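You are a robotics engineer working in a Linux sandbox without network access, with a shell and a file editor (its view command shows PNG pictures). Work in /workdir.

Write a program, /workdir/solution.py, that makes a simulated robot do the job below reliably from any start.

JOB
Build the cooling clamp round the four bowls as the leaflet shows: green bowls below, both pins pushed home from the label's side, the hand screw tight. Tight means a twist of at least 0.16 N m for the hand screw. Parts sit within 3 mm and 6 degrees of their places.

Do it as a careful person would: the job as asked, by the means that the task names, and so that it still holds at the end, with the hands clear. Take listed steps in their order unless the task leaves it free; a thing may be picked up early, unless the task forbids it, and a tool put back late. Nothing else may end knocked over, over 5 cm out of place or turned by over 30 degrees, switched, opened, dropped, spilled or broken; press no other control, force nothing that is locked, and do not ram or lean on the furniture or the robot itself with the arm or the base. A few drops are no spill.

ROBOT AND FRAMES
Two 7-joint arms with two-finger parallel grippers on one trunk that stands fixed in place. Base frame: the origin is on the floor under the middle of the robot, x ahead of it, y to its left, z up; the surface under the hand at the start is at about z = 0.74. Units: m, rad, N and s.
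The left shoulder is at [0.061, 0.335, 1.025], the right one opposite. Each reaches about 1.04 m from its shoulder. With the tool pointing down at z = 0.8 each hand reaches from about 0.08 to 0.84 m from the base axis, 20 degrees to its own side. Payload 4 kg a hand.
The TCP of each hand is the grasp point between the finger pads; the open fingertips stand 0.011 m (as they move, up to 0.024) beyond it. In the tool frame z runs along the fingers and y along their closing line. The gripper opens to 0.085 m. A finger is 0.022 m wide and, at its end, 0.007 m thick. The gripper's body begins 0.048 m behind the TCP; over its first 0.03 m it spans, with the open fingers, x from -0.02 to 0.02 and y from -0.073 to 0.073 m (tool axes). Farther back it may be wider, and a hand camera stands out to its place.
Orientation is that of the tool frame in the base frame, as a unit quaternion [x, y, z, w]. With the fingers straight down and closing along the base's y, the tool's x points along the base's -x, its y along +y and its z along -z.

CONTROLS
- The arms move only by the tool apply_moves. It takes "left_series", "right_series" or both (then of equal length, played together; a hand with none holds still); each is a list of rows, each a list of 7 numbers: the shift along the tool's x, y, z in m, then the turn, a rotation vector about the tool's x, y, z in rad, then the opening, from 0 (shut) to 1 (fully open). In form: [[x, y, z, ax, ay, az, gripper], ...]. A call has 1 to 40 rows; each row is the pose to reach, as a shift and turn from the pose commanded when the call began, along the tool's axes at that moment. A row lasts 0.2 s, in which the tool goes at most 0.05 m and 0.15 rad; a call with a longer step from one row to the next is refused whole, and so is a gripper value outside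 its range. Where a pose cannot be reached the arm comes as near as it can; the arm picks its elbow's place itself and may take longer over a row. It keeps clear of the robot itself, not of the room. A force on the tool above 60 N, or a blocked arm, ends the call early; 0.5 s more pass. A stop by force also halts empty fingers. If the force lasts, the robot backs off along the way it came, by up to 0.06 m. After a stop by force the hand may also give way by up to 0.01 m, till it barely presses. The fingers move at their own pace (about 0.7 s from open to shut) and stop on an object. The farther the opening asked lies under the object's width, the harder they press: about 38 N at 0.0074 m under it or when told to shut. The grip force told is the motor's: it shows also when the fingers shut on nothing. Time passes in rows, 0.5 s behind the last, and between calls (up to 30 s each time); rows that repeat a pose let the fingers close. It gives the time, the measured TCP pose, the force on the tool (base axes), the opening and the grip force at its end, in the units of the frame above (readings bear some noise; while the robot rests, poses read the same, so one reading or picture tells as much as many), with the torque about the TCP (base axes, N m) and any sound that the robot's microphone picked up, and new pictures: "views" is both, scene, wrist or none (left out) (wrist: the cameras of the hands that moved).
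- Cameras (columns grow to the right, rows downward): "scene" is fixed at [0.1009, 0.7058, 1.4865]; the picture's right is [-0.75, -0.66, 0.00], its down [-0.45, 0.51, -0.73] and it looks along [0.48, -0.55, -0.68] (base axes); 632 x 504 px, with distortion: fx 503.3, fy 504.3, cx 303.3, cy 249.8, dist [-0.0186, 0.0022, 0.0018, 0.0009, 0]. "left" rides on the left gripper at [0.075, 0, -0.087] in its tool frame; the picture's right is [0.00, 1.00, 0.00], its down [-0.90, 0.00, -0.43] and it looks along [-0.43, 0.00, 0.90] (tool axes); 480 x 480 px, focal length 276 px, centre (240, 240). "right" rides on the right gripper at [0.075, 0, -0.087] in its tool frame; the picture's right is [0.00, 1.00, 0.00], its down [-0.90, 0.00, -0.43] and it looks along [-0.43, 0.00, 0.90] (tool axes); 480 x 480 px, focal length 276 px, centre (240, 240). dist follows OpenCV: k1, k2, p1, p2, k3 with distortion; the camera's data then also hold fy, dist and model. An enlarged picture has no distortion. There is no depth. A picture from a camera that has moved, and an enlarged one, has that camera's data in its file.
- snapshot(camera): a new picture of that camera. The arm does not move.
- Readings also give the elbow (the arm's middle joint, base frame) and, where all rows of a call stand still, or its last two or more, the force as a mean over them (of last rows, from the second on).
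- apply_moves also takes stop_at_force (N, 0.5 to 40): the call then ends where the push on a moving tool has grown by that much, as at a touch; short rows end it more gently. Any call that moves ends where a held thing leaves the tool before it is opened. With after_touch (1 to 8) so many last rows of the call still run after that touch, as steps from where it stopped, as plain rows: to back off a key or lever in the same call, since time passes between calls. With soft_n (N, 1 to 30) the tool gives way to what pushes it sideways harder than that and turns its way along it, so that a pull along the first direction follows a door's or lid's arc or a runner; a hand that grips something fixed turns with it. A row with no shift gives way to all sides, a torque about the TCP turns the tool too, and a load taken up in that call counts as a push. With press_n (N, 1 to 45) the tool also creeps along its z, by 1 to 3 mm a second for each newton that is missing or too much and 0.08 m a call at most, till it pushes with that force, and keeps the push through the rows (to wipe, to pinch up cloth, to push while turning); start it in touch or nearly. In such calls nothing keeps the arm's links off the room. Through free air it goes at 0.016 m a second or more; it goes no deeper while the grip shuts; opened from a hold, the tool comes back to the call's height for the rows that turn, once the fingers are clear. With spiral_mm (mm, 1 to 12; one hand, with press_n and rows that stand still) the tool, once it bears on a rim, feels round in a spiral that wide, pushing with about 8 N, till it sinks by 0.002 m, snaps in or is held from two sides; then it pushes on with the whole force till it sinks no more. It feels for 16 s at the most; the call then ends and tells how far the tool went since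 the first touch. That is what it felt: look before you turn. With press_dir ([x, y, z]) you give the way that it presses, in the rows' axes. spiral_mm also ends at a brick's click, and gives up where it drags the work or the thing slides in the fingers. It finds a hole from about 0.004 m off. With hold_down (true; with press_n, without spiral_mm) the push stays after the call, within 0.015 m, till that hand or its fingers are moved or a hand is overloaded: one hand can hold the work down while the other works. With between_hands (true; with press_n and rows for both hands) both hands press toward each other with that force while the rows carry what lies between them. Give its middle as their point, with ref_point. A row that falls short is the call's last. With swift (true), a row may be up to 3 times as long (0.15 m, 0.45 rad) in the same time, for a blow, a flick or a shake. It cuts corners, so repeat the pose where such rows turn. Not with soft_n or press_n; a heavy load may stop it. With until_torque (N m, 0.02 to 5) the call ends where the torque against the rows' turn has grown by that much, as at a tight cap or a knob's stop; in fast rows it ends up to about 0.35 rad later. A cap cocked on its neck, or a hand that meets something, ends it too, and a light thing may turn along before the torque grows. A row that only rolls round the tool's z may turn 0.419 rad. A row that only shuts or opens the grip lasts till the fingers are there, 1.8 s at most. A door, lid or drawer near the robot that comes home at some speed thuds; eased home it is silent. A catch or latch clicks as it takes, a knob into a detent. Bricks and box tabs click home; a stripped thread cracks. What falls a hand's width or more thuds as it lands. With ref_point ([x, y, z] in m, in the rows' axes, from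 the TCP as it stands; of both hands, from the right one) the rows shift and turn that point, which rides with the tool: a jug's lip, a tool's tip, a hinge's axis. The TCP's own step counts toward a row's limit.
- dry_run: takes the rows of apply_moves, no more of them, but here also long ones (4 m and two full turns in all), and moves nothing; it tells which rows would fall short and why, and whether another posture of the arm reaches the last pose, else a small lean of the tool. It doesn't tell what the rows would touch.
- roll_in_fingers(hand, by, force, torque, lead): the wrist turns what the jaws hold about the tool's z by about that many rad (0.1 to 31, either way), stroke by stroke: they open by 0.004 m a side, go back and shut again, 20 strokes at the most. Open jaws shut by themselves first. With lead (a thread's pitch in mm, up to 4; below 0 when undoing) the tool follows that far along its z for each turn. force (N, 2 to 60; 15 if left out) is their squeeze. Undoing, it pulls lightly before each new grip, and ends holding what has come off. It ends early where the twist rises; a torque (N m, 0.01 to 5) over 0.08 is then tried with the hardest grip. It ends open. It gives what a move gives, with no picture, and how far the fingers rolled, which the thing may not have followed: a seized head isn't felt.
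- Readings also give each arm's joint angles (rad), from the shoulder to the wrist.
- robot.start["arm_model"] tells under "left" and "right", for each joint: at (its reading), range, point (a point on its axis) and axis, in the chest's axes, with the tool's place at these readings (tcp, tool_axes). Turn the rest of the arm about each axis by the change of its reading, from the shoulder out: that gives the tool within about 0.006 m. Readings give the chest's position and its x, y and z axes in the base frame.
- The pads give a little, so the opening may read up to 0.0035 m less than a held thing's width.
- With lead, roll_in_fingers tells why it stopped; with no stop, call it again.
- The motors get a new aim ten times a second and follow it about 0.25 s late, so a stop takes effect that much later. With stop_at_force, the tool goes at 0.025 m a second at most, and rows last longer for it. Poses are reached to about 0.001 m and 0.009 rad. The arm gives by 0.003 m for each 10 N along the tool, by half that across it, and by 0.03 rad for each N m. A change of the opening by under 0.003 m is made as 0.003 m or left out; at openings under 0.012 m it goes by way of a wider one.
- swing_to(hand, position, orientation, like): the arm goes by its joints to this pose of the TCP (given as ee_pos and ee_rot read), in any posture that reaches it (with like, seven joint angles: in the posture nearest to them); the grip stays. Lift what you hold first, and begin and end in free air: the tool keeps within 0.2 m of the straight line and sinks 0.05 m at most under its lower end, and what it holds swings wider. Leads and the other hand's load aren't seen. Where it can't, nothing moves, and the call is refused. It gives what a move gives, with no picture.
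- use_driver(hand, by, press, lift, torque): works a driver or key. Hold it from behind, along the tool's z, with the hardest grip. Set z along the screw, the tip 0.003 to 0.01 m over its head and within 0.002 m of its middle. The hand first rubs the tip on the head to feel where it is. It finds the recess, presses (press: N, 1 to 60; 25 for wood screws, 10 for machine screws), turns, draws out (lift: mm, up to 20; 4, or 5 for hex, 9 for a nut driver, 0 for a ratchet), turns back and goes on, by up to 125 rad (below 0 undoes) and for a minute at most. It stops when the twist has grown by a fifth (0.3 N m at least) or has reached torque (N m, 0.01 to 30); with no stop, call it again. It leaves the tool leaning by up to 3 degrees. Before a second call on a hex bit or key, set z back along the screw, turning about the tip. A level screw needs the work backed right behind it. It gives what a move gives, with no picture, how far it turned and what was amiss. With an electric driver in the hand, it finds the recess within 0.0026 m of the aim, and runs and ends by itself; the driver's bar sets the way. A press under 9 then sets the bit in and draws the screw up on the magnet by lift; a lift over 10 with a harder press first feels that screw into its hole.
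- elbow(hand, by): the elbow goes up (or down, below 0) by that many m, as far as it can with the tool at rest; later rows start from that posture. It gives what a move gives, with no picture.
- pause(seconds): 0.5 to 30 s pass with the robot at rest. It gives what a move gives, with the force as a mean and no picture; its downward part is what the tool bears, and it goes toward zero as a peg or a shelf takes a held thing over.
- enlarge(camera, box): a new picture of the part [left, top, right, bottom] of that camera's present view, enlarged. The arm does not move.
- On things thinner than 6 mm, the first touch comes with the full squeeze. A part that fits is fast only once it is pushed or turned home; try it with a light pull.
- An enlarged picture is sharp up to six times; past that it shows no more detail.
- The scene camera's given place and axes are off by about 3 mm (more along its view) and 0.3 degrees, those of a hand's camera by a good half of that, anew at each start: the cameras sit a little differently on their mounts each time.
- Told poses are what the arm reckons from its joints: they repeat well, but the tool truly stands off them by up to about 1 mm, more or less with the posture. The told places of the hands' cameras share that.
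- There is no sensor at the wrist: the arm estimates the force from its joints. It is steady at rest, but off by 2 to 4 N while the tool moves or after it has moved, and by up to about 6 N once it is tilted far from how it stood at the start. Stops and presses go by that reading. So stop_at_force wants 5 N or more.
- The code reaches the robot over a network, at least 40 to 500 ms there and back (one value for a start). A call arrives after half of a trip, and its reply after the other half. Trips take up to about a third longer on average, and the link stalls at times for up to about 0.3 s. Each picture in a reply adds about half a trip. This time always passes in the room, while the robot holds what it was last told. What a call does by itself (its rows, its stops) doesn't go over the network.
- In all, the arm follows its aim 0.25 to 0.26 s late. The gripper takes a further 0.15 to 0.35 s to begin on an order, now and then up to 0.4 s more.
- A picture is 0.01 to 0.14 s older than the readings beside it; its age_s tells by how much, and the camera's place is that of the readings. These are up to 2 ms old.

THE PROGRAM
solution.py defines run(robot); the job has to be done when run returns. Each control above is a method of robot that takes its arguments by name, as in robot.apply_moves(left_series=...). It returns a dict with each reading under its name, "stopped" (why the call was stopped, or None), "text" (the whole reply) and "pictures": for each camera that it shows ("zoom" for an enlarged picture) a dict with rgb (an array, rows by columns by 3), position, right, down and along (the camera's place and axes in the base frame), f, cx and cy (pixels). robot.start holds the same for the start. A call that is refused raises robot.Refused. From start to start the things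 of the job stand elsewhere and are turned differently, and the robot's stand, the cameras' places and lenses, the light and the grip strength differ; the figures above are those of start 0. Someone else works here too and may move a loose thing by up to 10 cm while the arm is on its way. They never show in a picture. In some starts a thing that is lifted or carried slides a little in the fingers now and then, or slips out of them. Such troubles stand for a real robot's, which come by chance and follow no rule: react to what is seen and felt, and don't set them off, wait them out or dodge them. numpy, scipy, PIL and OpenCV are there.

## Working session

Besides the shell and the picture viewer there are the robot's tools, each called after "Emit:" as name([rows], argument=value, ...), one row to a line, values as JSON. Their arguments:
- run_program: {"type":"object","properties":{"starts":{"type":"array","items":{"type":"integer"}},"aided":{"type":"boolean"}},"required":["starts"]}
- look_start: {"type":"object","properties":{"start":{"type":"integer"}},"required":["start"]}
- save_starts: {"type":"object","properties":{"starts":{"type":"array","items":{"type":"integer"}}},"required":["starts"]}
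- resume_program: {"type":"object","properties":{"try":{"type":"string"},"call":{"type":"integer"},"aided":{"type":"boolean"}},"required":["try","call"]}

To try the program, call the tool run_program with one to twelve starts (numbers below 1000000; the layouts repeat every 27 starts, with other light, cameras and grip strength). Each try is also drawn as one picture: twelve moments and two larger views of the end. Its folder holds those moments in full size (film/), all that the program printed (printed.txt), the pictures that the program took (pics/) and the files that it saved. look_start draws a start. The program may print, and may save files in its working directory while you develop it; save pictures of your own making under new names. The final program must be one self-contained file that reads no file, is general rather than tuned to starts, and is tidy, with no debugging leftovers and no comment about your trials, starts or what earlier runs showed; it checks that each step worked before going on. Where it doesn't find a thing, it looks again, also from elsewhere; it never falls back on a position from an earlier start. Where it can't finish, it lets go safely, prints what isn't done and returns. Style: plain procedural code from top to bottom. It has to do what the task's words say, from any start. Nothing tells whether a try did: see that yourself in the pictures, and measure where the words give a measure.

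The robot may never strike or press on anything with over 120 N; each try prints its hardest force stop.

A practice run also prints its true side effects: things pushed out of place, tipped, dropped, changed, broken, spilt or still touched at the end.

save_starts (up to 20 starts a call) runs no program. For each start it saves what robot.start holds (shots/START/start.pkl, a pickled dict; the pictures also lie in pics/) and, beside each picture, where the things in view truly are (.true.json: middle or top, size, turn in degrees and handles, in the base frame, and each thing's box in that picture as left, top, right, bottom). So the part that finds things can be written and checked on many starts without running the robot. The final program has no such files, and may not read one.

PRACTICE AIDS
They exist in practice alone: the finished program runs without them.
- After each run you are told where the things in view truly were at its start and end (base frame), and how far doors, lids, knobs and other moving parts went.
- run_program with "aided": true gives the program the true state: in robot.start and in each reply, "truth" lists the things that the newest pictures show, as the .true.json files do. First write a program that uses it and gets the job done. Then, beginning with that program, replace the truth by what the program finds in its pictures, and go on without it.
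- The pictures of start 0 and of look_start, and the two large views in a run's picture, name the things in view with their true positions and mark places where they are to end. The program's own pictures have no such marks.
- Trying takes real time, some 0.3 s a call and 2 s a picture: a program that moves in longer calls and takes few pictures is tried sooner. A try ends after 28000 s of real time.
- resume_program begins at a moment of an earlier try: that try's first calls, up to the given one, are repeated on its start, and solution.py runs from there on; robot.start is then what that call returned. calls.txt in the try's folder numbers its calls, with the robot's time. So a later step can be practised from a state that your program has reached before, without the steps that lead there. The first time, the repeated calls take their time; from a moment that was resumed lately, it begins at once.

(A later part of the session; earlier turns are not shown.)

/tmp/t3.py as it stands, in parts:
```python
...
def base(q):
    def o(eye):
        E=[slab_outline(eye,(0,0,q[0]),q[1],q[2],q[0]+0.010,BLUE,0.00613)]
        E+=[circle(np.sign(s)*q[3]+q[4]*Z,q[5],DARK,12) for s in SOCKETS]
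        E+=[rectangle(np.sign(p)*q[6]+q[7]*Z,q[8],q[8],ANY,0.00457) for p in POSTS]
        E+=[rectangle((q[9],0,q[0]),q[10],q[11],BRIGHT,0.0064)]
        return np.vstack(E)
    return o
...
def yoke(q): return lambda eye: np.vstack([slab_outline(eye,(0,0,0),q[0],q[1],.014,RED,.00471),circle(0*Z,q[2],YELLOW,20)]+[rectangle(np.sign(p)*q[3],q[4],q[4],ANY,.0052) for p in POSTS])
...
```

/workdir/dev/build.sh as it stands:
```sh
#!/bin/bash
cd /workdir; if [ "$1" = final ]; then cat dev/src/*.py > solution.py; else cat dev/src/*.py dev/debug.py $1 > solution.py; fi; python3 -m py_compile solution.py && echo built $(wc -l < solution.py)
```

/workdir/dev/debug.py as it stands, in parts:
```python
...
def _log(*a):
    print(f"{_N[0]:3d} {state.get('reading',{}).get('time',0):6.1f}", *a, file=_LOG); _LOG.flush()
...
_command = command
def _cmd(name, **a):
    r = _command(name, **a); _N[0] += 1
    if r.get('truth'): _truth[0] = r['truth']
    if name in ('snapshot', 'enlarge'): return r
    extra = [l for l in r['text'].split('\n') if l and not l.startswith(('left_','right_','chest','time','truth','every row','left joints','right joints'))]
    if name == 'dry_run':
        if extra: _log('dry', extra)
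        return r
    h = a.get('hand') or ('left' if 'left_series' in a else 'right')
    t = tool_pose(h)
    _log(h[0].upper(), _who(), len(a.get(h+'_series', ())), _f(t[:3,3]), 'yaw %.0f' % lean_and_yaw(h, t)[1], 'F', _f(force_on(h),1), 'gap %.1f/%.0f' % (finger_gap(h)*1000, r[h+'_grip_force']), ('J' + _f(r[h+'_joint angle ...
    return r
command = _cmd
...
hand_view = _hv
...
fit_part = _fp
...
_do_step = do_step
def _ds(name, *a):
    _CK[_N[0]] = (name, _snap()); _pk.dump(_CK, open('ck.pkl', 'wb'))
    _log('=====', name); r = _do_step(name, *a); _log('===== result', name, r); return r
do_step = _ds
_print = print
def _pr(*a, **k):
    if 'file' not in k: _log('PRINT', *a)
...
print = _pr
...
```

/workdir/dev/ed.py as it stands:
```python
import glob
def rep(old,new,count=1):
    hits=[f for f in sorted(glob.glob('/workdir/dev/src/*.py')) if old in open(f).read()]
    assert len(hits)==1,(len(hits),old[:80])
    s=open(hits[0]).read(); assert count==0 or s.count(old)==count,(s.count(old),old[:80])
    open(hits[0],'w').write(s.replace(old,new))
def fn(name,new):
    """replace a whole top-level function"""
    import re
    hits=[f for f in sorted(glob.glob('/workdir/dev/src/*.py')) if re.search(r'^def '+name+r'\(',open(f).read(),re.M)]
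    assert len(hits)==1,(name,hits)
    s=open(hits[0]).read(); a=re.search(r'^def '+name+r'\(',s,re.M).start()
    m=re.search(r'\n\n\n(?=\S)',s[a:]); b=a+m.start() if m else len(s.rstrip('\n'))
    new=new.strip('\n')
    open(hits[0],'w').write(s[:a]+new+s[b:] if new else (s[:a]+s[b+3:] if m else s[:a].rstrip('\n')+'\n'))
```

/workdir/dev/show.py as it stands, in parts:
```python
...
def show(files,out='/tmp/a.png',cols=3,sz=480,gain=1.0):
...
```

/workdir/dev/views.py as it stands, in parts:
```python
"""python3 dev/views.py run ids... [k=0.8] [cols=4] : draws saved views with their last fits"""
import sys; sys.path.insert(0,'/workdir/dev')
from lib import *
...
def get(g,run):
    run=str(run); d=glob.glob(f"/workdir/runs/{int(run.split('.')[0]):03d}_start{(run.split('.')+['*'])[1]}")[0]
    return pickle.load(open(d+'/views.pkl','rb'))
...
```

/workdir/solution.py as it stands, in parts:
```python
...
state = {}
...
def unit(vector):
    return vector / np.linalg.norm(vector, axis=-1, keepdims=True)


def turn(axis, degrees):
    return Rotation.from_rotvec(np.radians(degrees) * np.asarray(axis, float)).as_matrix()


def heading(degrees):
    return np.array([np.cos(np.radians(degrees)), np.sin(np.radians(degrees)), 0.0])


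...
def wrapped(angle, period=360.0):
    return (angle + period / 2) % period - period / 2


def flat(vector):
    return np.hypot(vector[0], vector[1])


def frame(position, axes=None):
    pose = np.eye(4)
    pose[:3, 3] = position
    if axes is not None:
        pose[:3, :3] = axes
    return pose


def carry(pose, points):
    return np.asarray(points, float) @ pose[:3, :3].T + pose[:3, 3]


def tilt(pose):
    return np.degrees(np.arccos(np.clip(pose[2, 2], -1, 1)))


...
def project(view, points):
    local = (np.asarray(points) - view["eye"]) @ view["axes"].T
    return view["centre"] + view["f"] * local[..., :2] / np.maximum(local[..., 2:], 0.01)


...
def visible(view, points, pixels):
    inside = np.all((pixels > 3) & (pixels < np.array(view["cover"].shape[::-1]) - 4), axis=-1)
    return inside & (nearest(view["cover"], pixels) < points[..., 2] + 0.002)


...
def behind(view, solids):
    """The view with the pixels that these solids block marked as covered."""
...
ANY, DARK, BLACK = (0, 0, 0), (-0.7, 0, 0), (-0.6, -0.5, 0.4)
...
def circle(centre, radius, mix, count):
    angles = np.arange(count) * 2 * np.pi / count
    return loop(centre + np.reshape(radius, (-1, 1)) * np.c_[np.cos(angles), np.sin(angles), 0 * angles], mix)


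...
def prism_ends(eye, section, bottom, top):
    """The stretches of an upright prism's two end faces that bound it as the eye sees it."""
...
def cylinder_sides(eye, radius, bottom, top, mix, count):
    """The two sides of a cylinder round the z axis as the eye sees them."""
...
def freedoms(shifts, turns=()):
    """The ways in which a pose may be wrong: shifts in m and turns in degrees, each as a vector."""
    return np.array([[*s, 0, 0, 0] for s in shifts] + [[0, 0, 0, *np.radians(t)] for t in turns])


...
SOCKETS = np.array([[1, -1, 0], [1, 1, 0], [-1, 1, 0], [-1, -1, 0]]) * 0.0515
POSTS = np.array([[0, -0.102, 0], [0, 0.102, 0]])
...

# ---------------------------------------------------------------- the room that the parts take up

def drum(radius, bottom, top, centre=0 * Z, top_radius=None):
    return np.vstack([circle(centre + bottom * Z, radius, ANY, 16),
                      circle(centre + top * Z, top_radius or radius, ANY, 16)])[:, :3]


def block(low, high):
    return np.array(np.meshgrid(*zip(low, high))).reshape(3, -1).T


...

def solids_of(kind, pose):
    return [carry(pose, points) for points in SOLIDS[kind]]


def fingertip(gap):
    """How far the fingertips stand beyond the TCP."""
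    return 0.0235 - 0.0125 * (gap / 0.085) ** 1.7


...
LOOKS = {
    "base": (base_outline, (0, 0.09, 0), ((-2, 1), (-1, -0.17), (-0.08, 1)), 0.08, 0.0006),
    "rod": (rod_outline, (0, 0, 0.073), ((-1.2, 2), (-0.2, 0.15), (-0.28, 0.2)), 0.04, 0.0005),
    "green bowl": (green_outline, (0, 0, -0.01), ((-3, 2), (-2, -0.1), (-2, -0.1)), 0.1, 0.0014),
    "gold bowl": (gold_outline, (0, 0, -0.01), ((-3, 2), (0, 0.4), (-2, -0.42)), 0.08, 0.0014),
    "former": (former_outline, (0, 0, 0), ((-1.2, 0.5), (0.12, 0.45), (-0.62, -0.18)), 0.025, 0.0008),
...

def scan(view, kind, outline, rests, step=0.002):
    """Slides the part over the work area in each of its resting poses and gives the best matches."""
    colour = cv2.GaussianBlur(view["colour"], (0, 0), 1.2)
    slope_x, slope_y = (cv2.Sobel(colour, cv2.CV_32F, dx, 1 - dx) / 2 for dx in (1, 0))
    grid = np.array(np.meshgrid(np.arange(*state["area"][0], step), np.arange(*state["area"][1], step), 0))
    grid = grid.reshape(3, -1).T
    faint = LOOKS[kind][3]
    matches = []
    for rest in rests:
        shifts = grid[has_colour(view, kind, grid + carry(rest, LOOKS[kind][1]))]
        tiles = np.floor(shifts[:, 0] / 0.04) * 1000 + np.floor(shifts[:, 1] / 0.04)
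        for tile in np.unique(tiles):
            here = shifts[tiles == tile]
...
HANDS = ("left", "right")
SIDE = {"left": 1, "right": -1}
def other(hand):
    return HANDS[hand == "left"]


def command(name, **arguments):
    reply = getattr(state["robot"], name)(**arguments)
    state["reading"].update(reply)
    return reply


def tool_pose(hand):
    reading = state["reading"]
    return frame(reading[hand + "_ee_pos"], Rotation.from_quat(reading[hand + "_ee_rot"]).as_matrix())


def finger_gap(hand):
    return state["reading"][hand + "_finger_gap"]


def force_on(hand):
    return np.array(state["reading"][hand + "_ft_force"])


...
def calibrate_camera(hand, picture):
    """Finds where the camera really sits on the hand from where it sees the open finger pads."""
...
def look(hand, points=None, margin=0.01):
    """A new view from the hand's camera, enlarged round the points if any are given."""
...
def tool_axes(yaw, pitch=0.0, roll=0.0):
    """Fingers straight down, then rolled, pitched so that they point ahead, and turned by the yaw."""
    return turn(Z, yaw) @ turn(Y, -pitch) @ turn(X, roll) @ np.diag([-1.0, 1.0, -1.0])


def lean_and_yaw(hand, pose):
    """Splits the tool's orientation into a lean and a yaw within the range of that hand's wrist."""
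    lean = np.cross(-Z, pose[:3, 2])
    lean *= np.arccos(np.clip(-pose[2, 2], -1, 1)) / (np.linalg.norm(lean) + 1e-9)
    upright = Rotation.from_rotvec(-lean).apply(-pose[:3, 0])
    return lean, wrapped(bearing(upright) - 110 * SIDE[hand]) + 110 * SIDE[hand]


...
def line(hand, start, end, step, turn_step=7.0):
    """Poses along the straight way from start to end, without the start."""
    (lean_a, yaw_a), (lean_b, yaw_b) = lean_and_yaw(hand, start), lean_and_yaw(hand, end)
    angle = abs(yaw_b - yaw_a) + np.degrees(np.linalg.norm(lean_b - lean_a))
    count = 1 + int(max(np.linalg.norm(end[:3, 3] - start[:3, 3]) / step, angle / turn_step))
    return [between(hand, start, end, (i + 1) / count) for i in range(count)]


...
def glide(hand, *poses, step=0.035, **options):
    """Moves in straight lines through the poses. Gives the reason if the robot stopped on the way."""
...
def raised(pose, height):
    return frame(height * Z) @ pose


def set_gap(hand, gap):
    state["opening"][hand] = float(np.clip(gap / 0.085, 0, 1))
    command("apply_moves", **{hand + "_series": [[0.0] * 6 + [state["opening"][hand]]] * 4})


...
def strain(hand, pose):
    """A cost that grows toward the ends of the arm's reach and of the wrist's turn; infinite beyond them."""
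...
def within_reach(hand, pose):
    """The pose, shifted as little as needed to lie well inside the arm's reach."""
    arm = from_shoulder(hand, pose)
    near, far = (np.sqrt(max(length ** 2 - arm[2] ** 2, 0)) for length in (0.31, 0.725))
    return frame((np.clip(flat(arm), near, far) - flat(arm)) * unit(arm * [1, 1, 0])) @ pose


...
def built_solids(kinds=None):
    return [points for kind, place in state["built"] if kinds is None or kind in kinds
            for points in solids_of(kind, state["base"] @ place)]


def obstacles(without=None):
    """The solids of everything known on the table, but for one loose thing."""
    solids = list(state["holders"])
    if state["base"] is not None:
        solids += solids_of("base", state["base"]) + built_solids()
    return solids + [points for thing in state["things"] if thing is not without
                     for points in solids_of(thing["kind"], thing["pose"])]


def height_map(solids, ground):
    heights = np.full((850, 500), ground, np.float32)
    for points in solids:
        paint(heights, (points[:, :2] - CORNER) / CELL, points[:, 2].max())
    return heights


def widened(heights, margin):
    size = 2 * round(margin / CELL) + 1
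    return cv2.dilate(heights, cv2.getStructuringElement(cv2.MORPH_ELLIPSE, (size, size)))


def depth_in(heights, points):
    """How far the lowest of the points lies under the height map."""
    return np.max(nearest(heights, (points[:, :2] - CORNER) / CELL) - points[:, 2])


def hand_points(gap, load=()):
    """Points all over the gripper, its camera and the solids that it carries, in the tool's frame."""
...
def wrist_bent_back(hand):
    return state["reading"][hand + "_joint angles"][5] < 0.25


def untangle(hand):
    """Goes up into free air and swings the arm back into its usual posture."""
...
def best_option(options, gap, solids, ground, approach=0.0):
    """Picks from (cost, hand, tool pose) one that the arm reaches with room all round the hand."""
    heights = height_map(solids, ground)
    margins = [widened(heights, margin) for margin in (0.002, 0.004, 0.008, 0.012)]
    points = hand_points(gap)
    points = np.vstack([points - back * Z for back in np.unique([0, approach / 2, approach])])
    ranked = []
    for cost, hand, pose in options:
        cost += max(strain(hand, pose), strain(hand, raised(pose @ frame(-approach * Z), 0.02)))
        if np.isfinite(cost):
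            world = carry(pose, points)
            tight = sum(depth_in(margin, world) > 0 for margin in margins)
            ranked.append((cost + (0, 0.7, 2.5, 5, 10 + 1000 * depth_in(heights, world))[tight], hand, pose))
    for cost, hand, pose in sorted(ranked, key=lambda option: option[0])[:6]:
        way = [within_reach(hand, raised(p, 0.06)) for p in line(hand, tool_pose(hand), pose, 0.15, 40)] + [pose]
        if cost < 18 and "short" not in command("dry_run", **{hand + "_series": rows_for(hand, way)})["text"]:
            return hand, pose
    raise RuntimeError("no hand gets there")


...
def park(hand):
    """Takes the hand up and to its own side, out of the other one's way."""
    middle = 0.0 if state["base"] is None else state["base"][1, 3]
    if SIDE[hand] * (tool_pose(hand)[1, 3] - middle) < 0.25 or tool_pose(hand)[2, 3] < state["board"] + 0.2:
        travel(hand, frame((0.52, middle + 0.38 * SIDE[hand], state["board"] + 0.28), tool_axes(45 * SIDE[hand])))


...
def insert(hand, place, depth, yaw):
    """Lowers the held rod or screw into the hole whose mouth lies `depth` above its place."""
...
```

View /tmp/a.png

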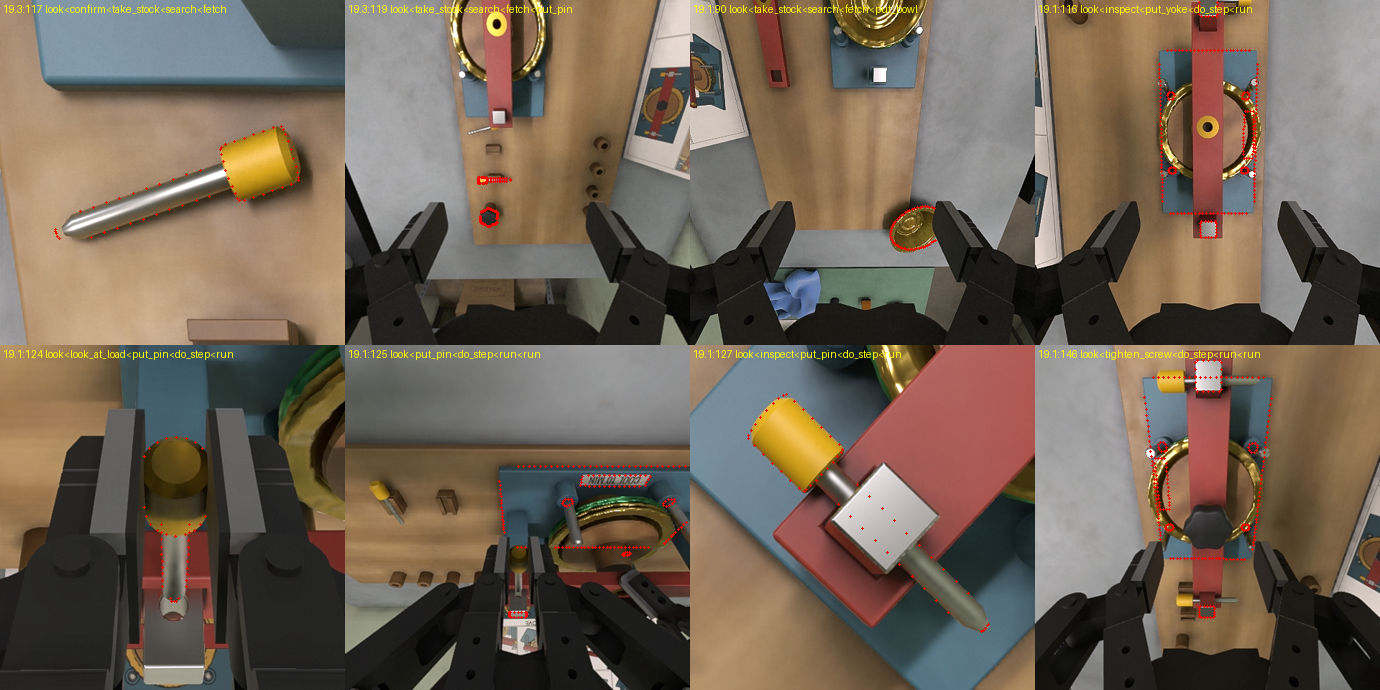

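```bash
cd /workdir; cp -r dev/src dev/src_v1; cat > dev/src/e_stock.py <<'E'


# ---------------------------------------------------------------- keeping track of the loose parts
# A thing is a part that is not built in: its kind, its pose and the outline by which it is known.

COUNT = {"rod": 4, "green bowl": 2, "gold bowl": 2, "former": 1, "yoke": 1, "pin": 2, "screw": 1}
GOOD_FIT = 0.7


def spun(height, axes, first, last, step):
    return [frame(height * Z, turn(Z, angle) @ axes) for angle in np.arange(first, last, step)]


def resting_ways(kind):
    """How a part may be at rest: (outline, poses), first as it is laid out and then as it may have fallen."""
    board, upright, outline = state["board"], np.eye(3), LOOKS[kind][0]
    if kind == "rod":
        return [(standing_rod_outline, [frame(board * Z)]), (outline, spun(board + 0.008, turn(Y, -90), 0, 180, 4))]
    if kind == "former":
        return [(outline, [frame((board + 0.056) * Z)]), (outline, [frame((board + z) * Z) for z in (0.07, 0.085, 0.1)])]
    if kind == "yoke":
        return [(outline, spun(board + 0.014, upright, -90, 90, 3)),
                (outline, [pose for z in (0.04, 0.07, 0.1, 0.13) for pose in spun(board + z, upright, -90, 90, 5)])]
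    if kind == "pin":
        return [(outline, spun(board + 0.014, turn(Y, -90), -24, 25, 12)),
                (outline, spun(board + 0.009, turn(Y, -88), 0, 360, 8))]
    if kind == "screw":
        return [(outline, spun(board + 0.046, upright, 0, 60, 15)),
                (fallen_screw_outline, spun(board + 0.022, turn(Y, -63), 0, 360, 12))]
    leaning = [pose for z, lean in ((0.032, 16), (0.05, 20), (0.065, 35), (0.085, 25), (0.11, 25))
               for pose in spun(board + z, turn(Y, lean), 0, 360, 45)]
    return [(outline, [frame((board + 0.0325) * Z)]), (outline, leaning)]


def loose_ways(thing, eye, reach, rough):
    """The ways in which a thing may be off its supposed pose, as judged from this eye."""
    kind, pose = thing["kind"], thing["pose"]
    depth, lean = (1.5 * reach, 7) if "bowl" in kind else (0.7 * reach, 1.5)
    if rough:
        depth, lean = 0.012, 10
    axis = pose[:3, 2]
    if abs(axis[2]) < 0.7:
        turns = [6 * Z, lean * unit(np.cross(axis, Z))]
    else:
        turns = [lean * X, lean * Y] + {"yoke": [3 * axis], "screw": [10 * axis]}.get(kind, [])
    ways = freedoms([reach * X, reach * Y, depth * unit(pose[:3, 3] - eye)], turns)
    ways[:, :3] += np.cross(ways[:, 3:], pose[:3, 3] - middle_of(kind, pose)) * (kind in ("rod", "pin"))
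    return ways


def middle_of(kind, pose):
    return np.vstack(solids_of(kind, pose)).mean(0)


def missing(kind):
    placed = sum(name == kind for name, _ in state["built"])
    return COUNT[kind] - placed - sum(thing["kind"] == kind for thing in state["things"])


def forget(thing):
    state["things"] = [t for t in state["things"] if t is not thing]


def already_known(thing):
    """Whether a thing that was just found is one of the parts that are known to be there."""
    kind = thing["kind"]
    poses = [t["pose"] for t in state["things"] if t["kind"] == kind and t is not thing]
    poses += [state["base"] @ place for name, place in state["built"] if name == kind]
    gaps = [middle_of(kind, thing["pose"]) - middle_of(kind, pose) for pose in poses]
    return any(flat(gap) < 0.01 and gap[2] < (0.0022 if "bowl" in kind else 0.02) for gap in gaps)


def in_sight(view, thing):
    """The share of a thing's outline that the view can show."""
    pose = thing["pose"]
    points = carry(pose, thing["outline"](carry(np.linalg.inv(pose), view["eye"]))[:, :3])
    return visible(view, points, project(view, points)).mean()


def measure(views, thing, reach, needed=GOOD_FIT, rough=False):
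    """Fits a thing to the views and takes its pose from them. Tells whether it is there."""
    views = [behind(view, obstacles(thing)) for view in views]
    found = dict(thing)
    for _ in range(1 + rough):
        ways = loose_ways(found, views[-1]["eye"], reach, rough)
        found["pose"], support = fit_part(views, thing["kind"], found["pose"], ways, thing["outline"])
    if support < needed or in_sight(views[-1], found) < 0.35:
        return False
    thing["pose"] = found["pose"]
    return True


def look_at(hand, thing, margin=0.012):
    return look(hand, solids_of(thing["kind"], thing["pose"]), margin)


def go_to_see(hand, thing, height, slants, last_eye=None):
    """Takes the camera to a place above a thing from which little of it is hidden, other than the last eye's."""
    camera, middle = state["camera"][hand], middle_of(thing["kind"], thing["pose"])
    options = []
    for slant in slants:
        for yaw in range(-135, 136, 30):
            eye = middle + height * (Z - np.tan(np.radians(slant)) * heading(yaw))
            pose = frame(eye, tool_axes(yaw, slant - 12)) @ frame(-camera["eye"])
            view = {**camera, "eye": eye, "axes": camera["axes"] @ pose[:3, :3].T,
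                    "cover": np.zeros((480, 480), np.float32)}
            cost = abs(yaw - lean_and_yaw(hand, tool_pose(hand))[1]) / 90
            cost += 6 * (1 - in_sight(behind(view, obstacles(thing)), thing))
            if last_eye is not None:
                cost += 15 * max(0, 0.45 - np.linalg.norm(unit(eye - middle) - unit(last_eye - middle)))
            options.append((cost, hand, pose))
    state["opening"][hand] = 1.0
    travel(hand, best_option(options, 0.085, obstacles(), state["board"])[1])


def survey(hand, thing):
    """Measures a thing that may lie anyhow, from two sides. Tells whether it is there."""
    views = []
    for _ in range(2):
        go_to_see(hand, thing, 0.25, (0, 15, 28), views[0]["eye"] if views else None)
        views.append(look_at(hand, thing, 0.025))
        if not measure(views, thing, 0.005, GOOD_FIT - 0.1, rough=True):
            return False
    return True


def take_stock(hand, kinds, fallen=False):
    """Forgets the things that have left their places in the hand's view, and looks there for missing ones."""
    view = look(hand)
    kinds = list(kinds)
    for thing in list(state["things"]):
        if in_sight(behind(view, obstacles(thing)), thing) > 0.8 and not measure([view], dict(thing), 0.003) \
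                and not measure([look_at(hand, thing)], thing, 0.004):
            forget(thing)
            kinds.append(thing["kind"])
    news = []
    for kind in (kind for kind in COUNT if kind in kinds):
        for outline, rests in resting_ways(kind)[:1 + (fallen or "bowl" in kind)]:
            known = behind(view, obstacles() + [carry(state["base"], LABEL)])
            for score, pose in scan(known, kind, outline, rests) if missing(kind) else ():
                thing = {"kind": kind, "outline": outline, "pose": pose}
                rough = fallen or "bowl" in kind
                if missing(kind) and score > 0.4 and measure([view], thing, 0.004, GOOD_FIT - 0.12, rough) \
                        and not already_known(thing) and measure([look_at(hand, thing)], thing, 0.003, rough=rough):
                    state["things"].append(thing)
                    news.append(thing)
    return view, news


def lookouts():
    """Hands and poses from which the cameras, between them, see the whole work area."""
    middle = state["base"][:3, 3] if state["base"] is not None else np.array([0.55, 0.08, 0])
    stands = [("right", 0.05, -0.27), ("left", 0.02, 0.0), ("left", 0.05, 0.34), ("left", 0.05, 0.47),
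              ("right", 0.05, -0.41), ("right", 0.02, -0.17), ("left", 0.02, 0.2), ("right", 0.02, -0.02),
              ("right", -0.1, -0.28), ("right", -0.1, -0.08), ("left", -0.1, 0.1), ("left", -0.1, 0.38),
              ("right", 0.14, -0.12), ("left", 0.14, 0.14)]
    return [(hand, within_reach(hand, frame((middle[0] + x, middle[1] + y, state["board"] + 0.3),
                                            tool_axes(90 * SIDE[hand])))) for hand, x, y in stands]


def go_to_lookout(hand, pose):
    park(other(hand))
    state["opening"][hand] = 1.0
    travel(hand, pose)


def search(kind, place):
    """A loose part of this kind: one that was just lost if it turns up, else the nearest to the base."""
    lost = state["lost"].pop(kind, None)
    known = [thing["pose"][:3, 3] for thing in state["things"] if thing["kind"] == kind]
    spot = lost if lost is not None else min(known, key=lambda p: flat(p - state["base"][:3, 3]), default=None)
    stands = lookouts()
    if spot is not None:
        stands.sort(key=lambda stand: flat((stand[1][:3, 3] - spot) * [0.5, 1, 0] - 0.03 * SIDE[stand[0]] * Y))
    for number, (hand, pose) in enumerate(stands):
        go_to_lookout(hand, pose)
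        view, news = take_stock(hand, [kind], fallen=True)
        if lost is not None and missing(kind) and number in (1, 4):
            news.append({"kind": kind, "outline": LOOKS[kind][0], "pose": state["base"] @ place})
            state["things"].append(news[-1])
        for thing in news:
            if not survey(hand, thing) or already_known(thing):
                forget(thing)
            elif thing["kind"] == kind:
                return thing
        if lost is None or number > 3 or not missing(kind):
            things = [thing for thing in state["things"] if thing["kind"] == kind and in_sight(view, thing) > 0.7]
            for thing in sorted(things, key=lambda t: flat(t["pose"][:3, 3] - state["base"][:3, 3])):
                if measure([look_at(hand, thing)], thing, 0.004):
                    return thing
    raise RuntimeError(f"no loose {kind} can be found")


# ---------------------------------------------------------------- keeping track of the base

def fit_base(views, pose, reach):
    blocking = solids_of("base", pose)[1:5] + [points for kind, place in state["built"]
                                               for points in solids_of(kind, pose @ place)]
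    views = [behind(view, blocking) for view in views]
    return fit_part(views, "base", pose, freedoms([reach * X, reach * Y, 0.3 * reach * Z], [400 * reach * Z]))


def find_base(view):
    """Looks for the base anywhere in the view. Tells whether it is there."""
    for _, pose in scan(view, "base", base_outline, spun(state["board"] + 0.01, np.eye(3), -45, 46, 3))[:3]:
        pose, support = fit_base([view], pose, 0.005)
        if support > GOOD_FIT and in_sight(view, {"outline": base_outline, "pose": pose}) > 0.5:
            state["base"] = pose
            return True
    return False


def search_base():
    stands = lookouts()
    for hand, pose in stands[1:2] + stands[5:] + stands[:5]:
        if not state["load"][hand]:
            go_to_lookout(hand, pose)
            if find_base(look(hand)):
                return
    raise RuntimeError("the base cannot be found")


def update_base(view):
    """Takes the base's pose from the view, and tells whether that shows it where it was."""
    pose, support = fit_base([view], state["base"], 0.004)
    if support > GOOD_FIT - 0.1:
        state["base"] = pose
    return support > GOOD_FIT - 0.1
E
cat > dev/src/f_steps.py <<'E'


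# ---------------------------------------------------------------- picking parts up

# For each kind of part: the opening with which to come, and the least and most gap while it is held.
GAPS = {"rod": (0.026, 0.007, 0.013), "green bowl": (0.0255, 0.003, 0.016), "gold bowl": (0.0255, 0.003, 0.016),
        "former": (0.06, 0.031, 0.04), "yoke": (0.054, 0.028, 0.036), "pin": (0.027, 0.0095, 0.016),
        "screw": (0.06, 0.031, 0.043)}


def levelled(pose):
    """The pose without its turn about its own axis."""
    lean = np.cross(Z, pose[:3, 2])
    return frame(pose[:3, 3], turn(lean / (np.linalg.norm(lean) + 1e-9), tilt(pose)))


def lengthwise(pose):
    """A frame on a lying part with x toward its tip and y level."""
    across = unit(np.cross(Z, -pose[:3, 2]))
    return frame(pose[:3, 3], np.array([-pose[:3, 2], across, np.cross(-pose[:3, 2], across)]).T)


def end_for_end(rod):
    return rod @ frame(0.075 * Z, turn(X, 180))


def pinch(tip, yaw, pitch, gap):
    """The tool's pose that has the middle of its fingertips at this point once they have closed to the gap."""
    return frame(tip, tool_axes(yaw, pitch)) @ frame(-fingertip(gap) * Z)


def holds_of(thing, hand):
    """The ways for a hand to take hold of a thing: (cost, tool pose)."""
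    kind, pose, side = thing["kind"], thing["pose"], SIDE[hand]
    if kind == "rod" and abs(pose[2, 2]) > 0.8:
        top = carry(pose if pose[2, 2] > 0 else end_for_end(pose), 0.068 * Z)
        return [(abs(yaw) / 40, frame(top, tool_axes(yaw, 20))) for yaw in range(-90, 91, 15)]
    if kind == "rod":
        return [(cost + 40 * (pose[2, 3] - end[2, 3]).clip(0), lengthwise(end) @ pinch(tip, yaw, pitch, 0.01))
                for end in (pose @ frame(0.075 * Z), end_for_end(pose) @ frame(0.075 * Z))
                for cost, tip, yaw, pitch in ((0, (0.0165, 0, 0.0041), 180, -50), (1, (0.018, 0, 0.0027), 180, -40),
                                              (2, (0.019, 0, 0.001), 0, 30), (2, (0.019, 0, 0.001), 180, -30))]
    if kind == "pin":
        return [(cost, lengthwise(pose) @ pinch((x, 0, z), yaw, pitch, 0.013))
                for cost, x, z, yaw, pitch in ((0, -0.0115, -0.0062, 0, 25), (1, -0.0125, -0.0042, 0, 8),
                                               (3, -0.0135, -0.0056, 180, 0))]
    if kind == "screw" and tilt(pose) > 35:
        return [(0, lengthwise(pose) @ pinch((0.013, 0, -0.005), yaw, pitch, 0.038)) for yaw, pitch in ((0, 58), (180, -58))]
    if kind == "screw":
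        poses = [pose @ frame(0.007 * Z, tool_axes(yaw, 15)) @ frame(-0.002 * X) for yaw in range(0, 360, 60)]
        return [(abs(lean_and_yaw(hand, hold)[1]) / 60, hold) for hold in poses]
    if kind == "yoke":
        return [(abs(pitch + 25) / 10, pose @ pinch(-0.0075 * Z, yaw, pitch, 0.032))
                for yaw in (90, -90) for pitch in (-25, -35)]
    if kind == "former":
        return [(abs(yaw) / 60, levelled(pose) @ frame(-0.002 * Z, tool_axes(yaw, 12))) for yaw in range(-120, 121, 15)]
    return [(abs(wrapped(angle - 180)) / 120, levelled(pose) @ frame(0.062 * heading(angle) + 0.0005 * Z,
                                                                      tool_axes(angle - 90 * side, 0, -48 * side))
             @ frame(-0.0015 * Z)) for angle in range(0, 360, 10)]


def plan_grasp(thing, hands):
    kind, pose = thing["kind"], thing["pose"]
    left_of_base = pose[1, 3] - state["base"][1, 3]
    nearer = "left" if left_of_base > (-0.06 if kind == "yoke" or "bowl" in kind else 0.06) else "right"
    options = [(cost + 3 * (hand != nearer), hand, hold) for hand in hands for cost, hold in holds_of(thing, hand)]
    ground = min(state["board"], np.vstack(solids_of(kind, pose))[:, 2].min())
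    holders = [points for points in state["holders"] if flat(points.mean(0) - middle_of(kind, pose)) > 0.008]
    return best_option(options, GAPS[kind][0], obstacles(thing) + holders, ground, 0.04)


def gripping(hand, kind):
    return GAPS[kind][1] < finger_gap(hand) < GAPS[kind][2]


def check_load(hand):
    load = state["load"][hand]
    if load and not gripping(hand, load["kind"]):
        state["lost"][load["kind"]] = middle_of(load["kind"], held_pose(hand))
        state["load"][hand] = None
        raise RuntimeError(f"the {load['kind']} has slipped out of the fingers")


def held_pose(hand):
    return tool_pose(hand) @ state["load"][hand]["pose"]


def fetch(thing, hands):
    """Looks at a thing from close by and takes hold of it. Gives the hand that holds it."""
    kind, planned_for = thing["kind"], thing["pose"]
    hand, grasp = plan_grasp(thing, hands)
    park(other(hand))
    state["opening"][hand] = GAPS[kind][0] / 0.085
    aside = 0.045 * np.sign(grasp[2, 1] + 0.2 * (grasp[:3, 1] @ (tool_pose(hand) - grasp)[:3, 3]))
    views = []
    for offset in ((-0.03, aside, -0.09), (-0.03, 0, -0.06)):
        travel(hand, with_room(hand, within_reach(hand, raised(grasp @ frame(offset), 0.015))))
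        views.append(look_at(hand, thing, 0.015))
    if not (measure(views[1:], thing, 0.005, GOOD_FIT - 0.2) and measure(views, thing, 0.003, GOOD_FIT - 0.17)):
        raise RuntimeError(f"the {kind} is no longer where it was")
    grasp = thing["pose"] @ np.linalg.inv(planned_for) @ grasp

    glide(hand, grasp @ frame(-0.04 * Z), step=0.02)
    settle(hand, grasp @ frame(-0.032 * Z))
    glide(hand, grasp, step=0.004, stop_at_force=10)
    arrived = np.linalg.norm(tool_pose(hand)[:3, 3] - grasp[:3, 3]) < 0.003
    if arrived:
        set_gap(hand, 0)
    if not arrived or not gripping(hand, kind):
        set_gap(hand, GAPS[kind][0])
        glide(hand, grasp @ frame(-0.05 * Z), step=0.015)
        raise RuntimeError(f"the fingers did not get hold of the {kind}")

    in_hand = np.linalg.inv(tool_pose(hand)) @ thing["pose"]
    if kind == "rod" and np.linalg.norm(in_hand[:3, 3]) < np.linalg.norm(end_for_end(in_hand)[:3, 3]):
        in_hand = end_for_end(in_hand)
    if "bowl" not in kind:
        in_hand = centred_between_pads(kind, in_hand)
    forget(thing)
    state["load"][hand] = {"kind": kind, "pose": in_hand, "taken at": tool_pose(hand)}
    return hand


def centred_between_pads(kind, in_hand):
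    """Closing fingers bring a part's axis into their middle plane."""
    axis = in_hand[:3, 1 if kind == "yoke" else 2]
    swing = np.cross(axis, unit(axis * [1, 0, 1]))
    return frame(in_hand[:3, 3] * [1, 0, 1], Rotation.from_rotvec(swing).as_matrix() @ in_hand[:3, :3])


def lift(hand):
    glide(hand, raised(tool_pose(hand), 0.04), step=0.008)
    check_load(hand)


def measure_load(hand):
    """Finds from a new view how the part sits in the fingers now."""
    check_load(hand)
    load, tool, supposed = state["load"][hand], tool_pose(hand), held_pose(hand)
    kind = load["kind"]
    view = behind(look(hand, solids_of(kind, supposed), 0.015), solids_of("base", state["base"]))
    check_load(hand)
    x, y, z = tool[:3, :3].T
    lever = load["pose"][:3, 3] - (0, 0, 0.012)
    turns = {"screw": [15 * supposed[:3, 2]], "yoke": [0.5 * Z], "former": [x], "pin": [Z], "rod": [0.5 * x]}
    best = 0.0
    for handicap, shift, swing in ((0, 0.0012, 1), (0.06, 0.004, 4), (0.12, 0.01, 9), (0.2, 0.015, 20)):
        ways = freedoms([shift * x, shift * z, (0.002 if "bowl" in kind else 0.0005) * y], turns.get(kind, [3 * x, 3 * z]))
        ways = np.vstack([ways, np.radians(swing) * np.r_[tool[:3, :3] @ np.cross(Y, lever), y]])
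        if best < 1 - handicap:
            pose, support = fit_part([view], kind, supposed, ways)
            if support - handicap > best:
                best, found = support - handicap, pose
    if best < 0.5:
        raise RuntimeError(f"it does not show how the {kind} sits in the fingers")
    load["pose"] = np.linalg.inv(tool) @ found


def look_past_load(hand):
    return behind(look(hand), solids_of(state["load"][hand]["kind"], held_pose(hand)))


def lower(hand, goal, force=9):
    """Goes down to the goal gently. Gives how far above it the tool stopped."""
    glide(hand, goal, step=0.002, stop_at_force=force)
    check_load(hand)
    return tool_pose(hand)[2, 3] - goal[2, 3]


def let_go(hand, retreat):
    """Opens the fingers a little and draws the hand back."""
    state["load"][hand] = None
    set_gap(hand, finger_gap(hand) + 0.014)
    glide(hand, frame(retreat) @ tool_pose(hand), step=0.01)


def put_back(hand):
    """Sets the held part down where it was taken."""
    load = state["load"][hand]
    if not (load["kind"] == "pin" and in_post(held_pose(hand))):
        travel(hand, raised(load["taken at"], 0.045))
        lower(hand, load["taken at"], 6)
    state["lost"][load["kind"]] = middle_of(load["kind"], held_pose(hand))
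    let_go(hand, -0.045 * tool_pose(hand)[:3, 2])


# ---------------------------------------------------------------- bringing parts to their places
# A place is the pose that a part is to have in the base's frame.

def tool_for(hand, pose):
    """The tool's pose that puts the held part at this pose."""
    return pose @ np.linalg.inv(state["load"][hand]["pose"])


def aim_for(hand, place):
    """The tool's pose that puts a round held part at a place, turned about its axis as it is now."""
    pose = state["base"] @ place
    offset = pose[:3, :3].T @ held_pose(hand)[:3, :3]
    spin = np.degrees(np.arctan2(offset[1, 0] - offset[0, 1], offset[0, 0] + offset[1, 1]))
    return tool_for(hand, pose @ frame(0 * Z, turn(Z, spin)))


def hover(hand, place, height, yaw, spins=range(0, 360, 10), solids=None):
    """Brings the held part above its place, with the hand's yaw near the one asked, and finds the base from there."""
    for _ in range(3):
        poses = [tool_for(hand, state["base"] @ place @ frame(0 * Z, turn(Z, spin))) for spin in spins]
        options = [(min(abs(lean_and_yaw(hand, pose)[1] - yaw) / 25, 5), hand, pose) for pose in poses]
        pose = best_option(options, finger_gap(hand) + 0.014, solids or obstacles(), state["board"])[1]
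        travel(hand, raised(pose, height))
        view = look_past_load(hand)
        if update_base(view):
            return measure_load(hand)
        if not find_base(view):
            search_base()
            park(other(hand))
    raise RuntimeError("the base does not show from above the place")


def feel_for_hole(hand, direction):
    rows = [[0.0] * 6 + [state["opening"][hand]]] * 5
    command("apply_moves", **{hand + "_series": rows}, press_n=14, spiral_mm=5,
            press_dir=list(direction @ tool_pose(hand)[:3, :3]))
    check_load(hand)


def thread_on(hand, place, depth, aim):
    """Lowers the held part into its hole or over its tenons, which it first meets `depth` above its place."""
    for attempt in range(4):
        settle(hand, raised(aim(hand, place), depth + 0.007))
        measure_load(hand)
        goal = aim(hand, place)
        settle(hand, raised(goal, depth + 0.004))
        short = lower(hand, raised(goal, -0.002)) - 0.002
        if short > 0.6 * depth and attempt > 0:
            feel_for_hole(hand, -Z)
            short = tool_pose(hand)[2, 3] - goal[2, 3]
        if short < 0.004:
            return let_go(hand, 0.04 * Z)
        glide(hand, raised(tool_pose(hand), max(depth + 0.008 - short, 0.008)), step=0.005)
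        check_load(hand)
        update_base(look_past_load(hand))
    raise RuntimeError("the part does not go down to its place")


def put_rod(hand, place):
    hover(hand, place, 0.036, 0)
    thread_on(hand, place, 0.024, aim_for)


def put_bowl(hand, place):
    """The finger under the rim cannot follow into a bowl below, so later bowls are let go a little higher."""
    above_rods = 0.112 - place[2, 3]
    hover(hand, place, above_rods + 0.006, 100 * SIDE[hand], solids=solids_of("base", state["base"])[1:5] + built_solids(["rod"]))
    settle(hand, raised(aim_for(hand, place), above_rods - 0.023))
    measure_load(hand)
    goal = aim_for(hand, place)
    settle(hand, raised(goal, above_rods - 0.025))
    if lower(hand, raised(goal, 0.02 if built_solids(["green bowl"]) else 0.003), 7) > 0.012:
        lift(hand)
        raise RuntimeError("something is in the bowl's way")
    let_go(hand, 0.035 * unit((tool_pose(hand) - state["base"])[:3, 3] * [1, 1, 0]) + 0.02 * Z)
    glide(hand, raised(tool_pose(hand), 0.025))


def put_former(hand, place):
    """Sets the former into the bowls, and stirs round its play once, which draws the stack to the middle."""
    hover(hand, place, 0.05, 0)
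    settle(hand, raised(aim_for(hand, place), 0.028))
    measure_load(hand)
    goal = aim_for(hand, place)
    settle(hand, raised(goal, 0.024))
    goal = raised(goal, lower(hand, raised(goal, -0.004)) - 0.004)
    ring = [frame(0.0027 * heading(angle) + 0.0015 * Z) @ goal for angle in range(180, 721, 20)]
    glide(hand, raised(goal, 0.0015), *ring)
    settle(hand, raised(goal, 0.002))
    lower(hand, raised(goal, -0.003), 7)
    let_go(hand, 0.04 * Z)


def put_yoke(hand, place):
    hover(hand, frame(-0.045 * X) @ place, 0.045, 90 * SIDE[hand], spins=(0, 180))
    place = place @ frame(0 * Z, turn(Z, 180 * (held_pose(hand)[:3, 0] @ state["base"][:3, 0] < 0)))
    thread_on(hand, place, 0.034, lambda hand, place: tool_for(hand, state["base"] @ place))


def in_post(pin):
    """Whether a pin at this pose has its tip in one of the tenons."""
    tip = carry(np.linalg.inv(state["base"]) @ pin, -0.05 * Z)
    return tip[0] > -0.006 and np.hypot(abs(tip[1]) - 0.102, tip[2] - 0.1) < 0.006


def relax(hand):
    """Gives way until the hand hardly presses on anything."""
    for _ in range(4):
        if np.linalg.norm(force_on(hand)) > 6:
            glide(hand, frame(0.0004 * force_on(hand)) @ tool_pose(hand), step=0.003)


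def hold_clamp(hand):
    """Takes the yoke by its middle and braces it down and toward the label. Gives the tool's pose before bracing."""
    hold = state["base"] @ pinch(0.0895 * Z, 90 * SIDE[hand], -30, 0.032)
    state["opening"][hand] = 0.052 / 0.085
    travel(hand, raised(hold, 0.03))
    settle(hand, raised(hold, 0.02))
    glide(hand, hold, step=0.004, stop_at_force=10)
    set_gap(hand, 0)
    rest = tool_pose(hand)
    if gripping(hand, "yoke"):
        glide(hand, frame(-0.018 * Z - 0.003 * state["base"][:3, 0]) @ rest, step=0.003)
    return rest


def release_clamp(hand, rest):
    """Stops bracing, draws the clamp back to where it stood if it has crept, and lets go."""
    relax(hand)
    for _ in range(5):
        miss = np.linalg.inv(tool_pose(hand)) @ rest
        if np.linalg.norm(miss[:3, 3]) > 0.0015 or Rotation.from_matrix(miss[:3, :3]).magnitude() > 0.015:
            glide(hand, rest, step=0.002)
    relax(hand)
    set_gap(hand, 0.052)
    glide(hand, raised(tool_pose(hand), 0.04), step=0.01)


def push_pin(hand, place):
    """Lines the held pin up and pushes it in until the camera shows its head at the yoke."""
    for attempt in range(7):
        if not in_post(held_pose(hand)):
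            relax(hand)
            settle(hand, aim_for(hand, frame((-0.052, 0, 0.001)) @ place))
        measure_load(hand)
        update_base(look_past_load(hand))
        goal, ahead = aim_for(hand, place), state["base"][:3, 0]
        to_go = (goal - tool_pose(hand))[:3, 3] @ ahead
        if to_go < 0.0012 or force_on(hand) @ ahead < -40:
            break
        if in_post(held_pose(hand)):
            glide(hand, frame((to_go + 0.006) * ahead) @ tool_pose(hand), step=0.002, stop_at_force=20)
        else:
            settle(hand, frame(-0.047 * ahead) @ goal)
            glide(hand, frame(0.016 * ahead) @ goal, step=0.003, stop_at_force=28)
            if attempt > 0 and not in_post(held_pose(hand)):
                feel_for_hole(hand, ahead)
        check_load(hand)
    relax(hand)
    if not in_post(held_pose(hand)):
        raise RuntimeError("the pin does not go into the tenon")
    let_go(hand, 0.04 * Z - 0.01 * ahead)


def put_pin(hand, place):
    if not in_post(held_pose(hand)):
        pin = held_pose(hand)
        spin = place[:3, :3].T @ lengthwise(pin)[:3, :3].T @ pin[:3, :3]
        hover(hand, frame(-0.058 * X) @ place @ frame(0 * Z, spin), 0.004, 0, spins=(0,))
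    rest = hold_clamp(other(hand))
    try:
        if not gripping(other(hand), "yoke"):
            raise RuntimeError("the other hand did not get hold of the yoke")
        push_pin(hand, place)
    finally:
        release_clamp(other(hand), rest)
        park(other(hand))


def put_screw(hand, place):
    hover(hand, place, 0.025, 0)
    thread_on(hand, place, 0.013, aim_for)


# ---------------------------------------------------------------- checking the work

# How far a part may be seen off its place: sideways (m), in height (m) and in lean (degrees).
# The former centres and levels the bowls later on.
TOLERANCE = {"rod": (0.0025, 0.004, 5), "green bowl": (0.007, 0.007, 9), "gold bowl": (0.007, 0.007, 9),
             "former": (0.002, 0.004, 4), "yoke": (0.003, 0.006, 3), "pin": (0.0022, 0.004, 5), "screw": (0.003, 0.005, 6)}


def in_place(thing, place):
    kind, pose = thing["kind"], np.linalg.inv(state["base"]) @ thing["pose"]
    miss = middle_of(kind, pose) - middle_of(kind, place)
    sideways, height, lean = TOLERANCE[kind]
    leans = tilt(np.linalg.inv(place) @ pose)
    return flat(miss) < sideways and abs(miss[2]) < height and (min(leans, 180 - leans) if kind == "rod" else leans) < lean


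def inspect(hand, kind, place):
    """Looks at a part that has just been put at its place, and gives it as it is found there."""
    thing = {"kind": kind, "outline": LOOKS[kind][0], "pose": state["base"] @ place}
    state["things"].append(thing)
    try:
        go_to_see(hand, thing, 0.22 if kind == "yoke" else 0.18, (30,) if kind == "rod" else (0,))
        view = behind(look(hand), solids_of(kind, thing["pose"]))
        if not update_base(view) and not find_base(view):
            search_base()
    finally:
        forget(thing)
    thing["pose"] = state["base"] @ place
    view = look_at(hand, thing, 0.025 if kind == "former" else 0.012)
    if not measure([view], thing, 0.004, GOOD_FIT - 0.1):
        state["lost"][kind] = thing["pose"][:3, 3]
        raise RuntimeError(f"the {kind} does not show at its place")
    state["things"].append(thing)
    return thing, view


def stack_centred(view):
    """Whether the view shows the rim of the top bowl round the base's middle."""
    place = [place for kind, place in state["built"] if "bowl" in kind][-1]
    ways = freedoms(0.003 * np.eye(3), [2 * X, 2 * Y])
    rim, support = fit_part([behind(view, built_solids(["rod"]))], "gold bowl", state["base"] @ place, ways)
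    return support > GOOD_FIT and flat((rim - state["base"])[:3, 3]) < 0.002


# ---------------------------------------------------------------- the steps of the leaflet

def build_in(kind, place, put):
    """Fetches a part and puts it in, again and again until a look shows it in its place."""
    hands = HANDS if kind != "pin" else ["left" if place[1, 3] > 0 else "right"]
    hand = thing = None
    for attempt in range(10):
        state["whim"] = 0.4 * attempt
        try:
            if hand and state["load"][hand] and attempt % 2 == 0:
                put_back(hand)
            if not (hand and state["load"][hand]):
                thing = thing or search(kind, place)
                if in_place(thing, place) and kind != "former":
                    break
                hand = fetch(thing, hands)
                if not (kind == "pin" and in_post(held_pose(hand))):
                    lift(hand)
            put(hand, place)
            thing, view = inspect(hand, kind, place)
            if in_place(thing, place) and (kind != "former" or stack_centred(view)):
                break
            print(f"The {kind} is not quite in its place.")
        except RuntimeError as trouble:
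            print(f"Trying again: {trouble}.")
            thing = None
    else:
        return False
    forget(thing)
    state["built"].append((kind, place))
    return True


def tighten_screw():
    """Turns the knob until the twist is well over what counts as tight, and checks that the screw has gone down."""
    knob = state["base"] @ frame(0.132 * Z)
    hand, grasp = best_option([(0, hand, knob @ frame(0 * Z, tool_axes(90 * SIDE[hand]))) for hand in HANDS],
                              0.06, [], state["board"], 0.03)
    park(other(hand))
    state["opening"][hand] = 0.06 / 0.085
    travel(hand, raised(grasp, 0.04))
    update_base(look(hand))
    grasp[:2, 3] = state["base"][:2, 3]
    settle(hand, raised(grasp, 0.02))
    settle(hand, grasp)
    for _ in range(8):
        stopped = command("roll_in_fingers", hand=hand, by=20, force=25, lead=1.5, torque=0.28)["stopped"]
        if stopped:
            break
    set_gap(hand, 0.062)
    glide(hand, raised(tool_pose(hand), 0.05), step=0.01)
    place = frame(0.116 * Z)
    state["built"] = [part for part in state["built"] if part[0] != "screw"]
    return "torque asked for" in (stopped or "") and in_place(inspect(hand, "screw", place)[0], place)


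STEPS = ([(f"rod {i + 1}", "rod", frame(SOCKETS[i]), put_rod) for i in range(4)]
         + [(f"bowl {i + 1}", "green bowl" if i < 2 else "gold bowl", frame((0.0328 + 0.0042 * i) * Z), put_bowl)
            for i in range(4)]
         + [("former", "former", frame(0.074 * Z), put_former), ("yoke", "yoke", frame(0.096 * Z), put_yoke)]
         + [(f"pin {i + 1}", "pin", frame(POSTS[i] + (-0.016, 0, 0.1), turn(Y, -90)), put_pin) for i in range(2)]
         + [("hand screw", "screw", frame(0.125 * Z), put_screw)])


def start_up(robot):
    start = robot.start
    chest = frame(start["chest position"], np.transpose(start["chest axes"]))
    state.update(robot=robot, reading=dict(start), camera={}, base=None, things=[], built=[], holders=[], lost={},
                 load=dict.fromkeys(HANDS), opening=dict.fromkeys(HANDS, 1.0), board=0.752, whim=0.0,
                 area=((0.3, 0.86), (-0.6, 0.75)), dice=np.random.default_rng(0),
                 posture={hand: start[hand + "_joint angles"] for hand in HANDS},
                 shoulder={hand: carry(chest, start["arm_model"][hand]["point"][1]) for hand in HANDS})
    for hand in HANDS:
        calibrate_camera(hand, start["pictures"][hand])
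    if not any(find_base(hand_view(hand, start["pictures"][hand])) for hand in HANDS):
        search_base()
    for number, (hand, pose) in enumerate(lookouts()):
        if number < 3 or number < 8 and any(map(missing, COUNT)):
            go_to_lookout(hand, pose)
            take_stock(hand, COUNT)
    for thing in state["things"]:
        if thing["kind"] in HOLDERS:
            foot = middle_of(thing["kind"], thing["pose"]) * [1, 1, 0] + state["board"] * Z
            state["holders"].append(HOLDERS[thing["kind"]] + foot)


def do_step(name, kind, place, put):
    return build_in(kind, place, put)


def run(robot):
    start_up(robot)
    for name, kind, place, put in STEPS:
        if not do_step(name, kind, place, put):
            print("not done:", name)
            break
    else:
        print("tight:", tighten_screw())
    for hand in HANDS:
        park(hand)
E
cat > /tmp/e.py <<'E'
import sys; sys.path.insert(0,'/workdir/dev')
from ed import *
rep('''# ---------------------------------------------------------------- the room that the parts take up''','''def fallen_screw_outline(eye):
    """A screw on its side, whose lobes may point any way."""
    return np.vstack([prism_ends(eye, circle(0 * Z, 0.0186, BLACK, 28), -0.0123, -0.0013),
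                      cylinder_sides(eye, 0.0186, -0.0123, -0.0013, BLACK, 3),
                      cylinder_sides(eye, 0.004, -0.041, -0.026, ANY, 6)])


# ---------------------------------------------------------------- the room that the parts take up''')
rep('''def solids_of(kind''','''LABEL = block((-0.071, -0.038, 0), (-0.051, 0.038, 0.008))
HOLDERS = {"rod": drum(0.013, 0, 0.025), "screw": drum(0.011, 0, 0.02),
           "pin": block((-0.012, -0.008, 0), (0.012, 0.008, 0.015))}


def solids_of(kind''')
rep('''def scan(view, kind, outline, rests, step=0.002):''','''def scan(view, kind, outline, rests):''')
rep('''    grid = np.array(np.meshgrid(np.arange(*state["area"][0], step)''','''    step = 0.002 if kind in ("rod", "pin", "screw", "former") else 0.004
    grid = np.array(np.meshgrid(np.arange(*state["area"][0], step)''')
rep('''    reply = getattr(state["robot"], name)(**arguments)
''','''    try:
        reply = getattr(state["robot"], name)(**arguments)
    except state["robot"].Refused as refusal:
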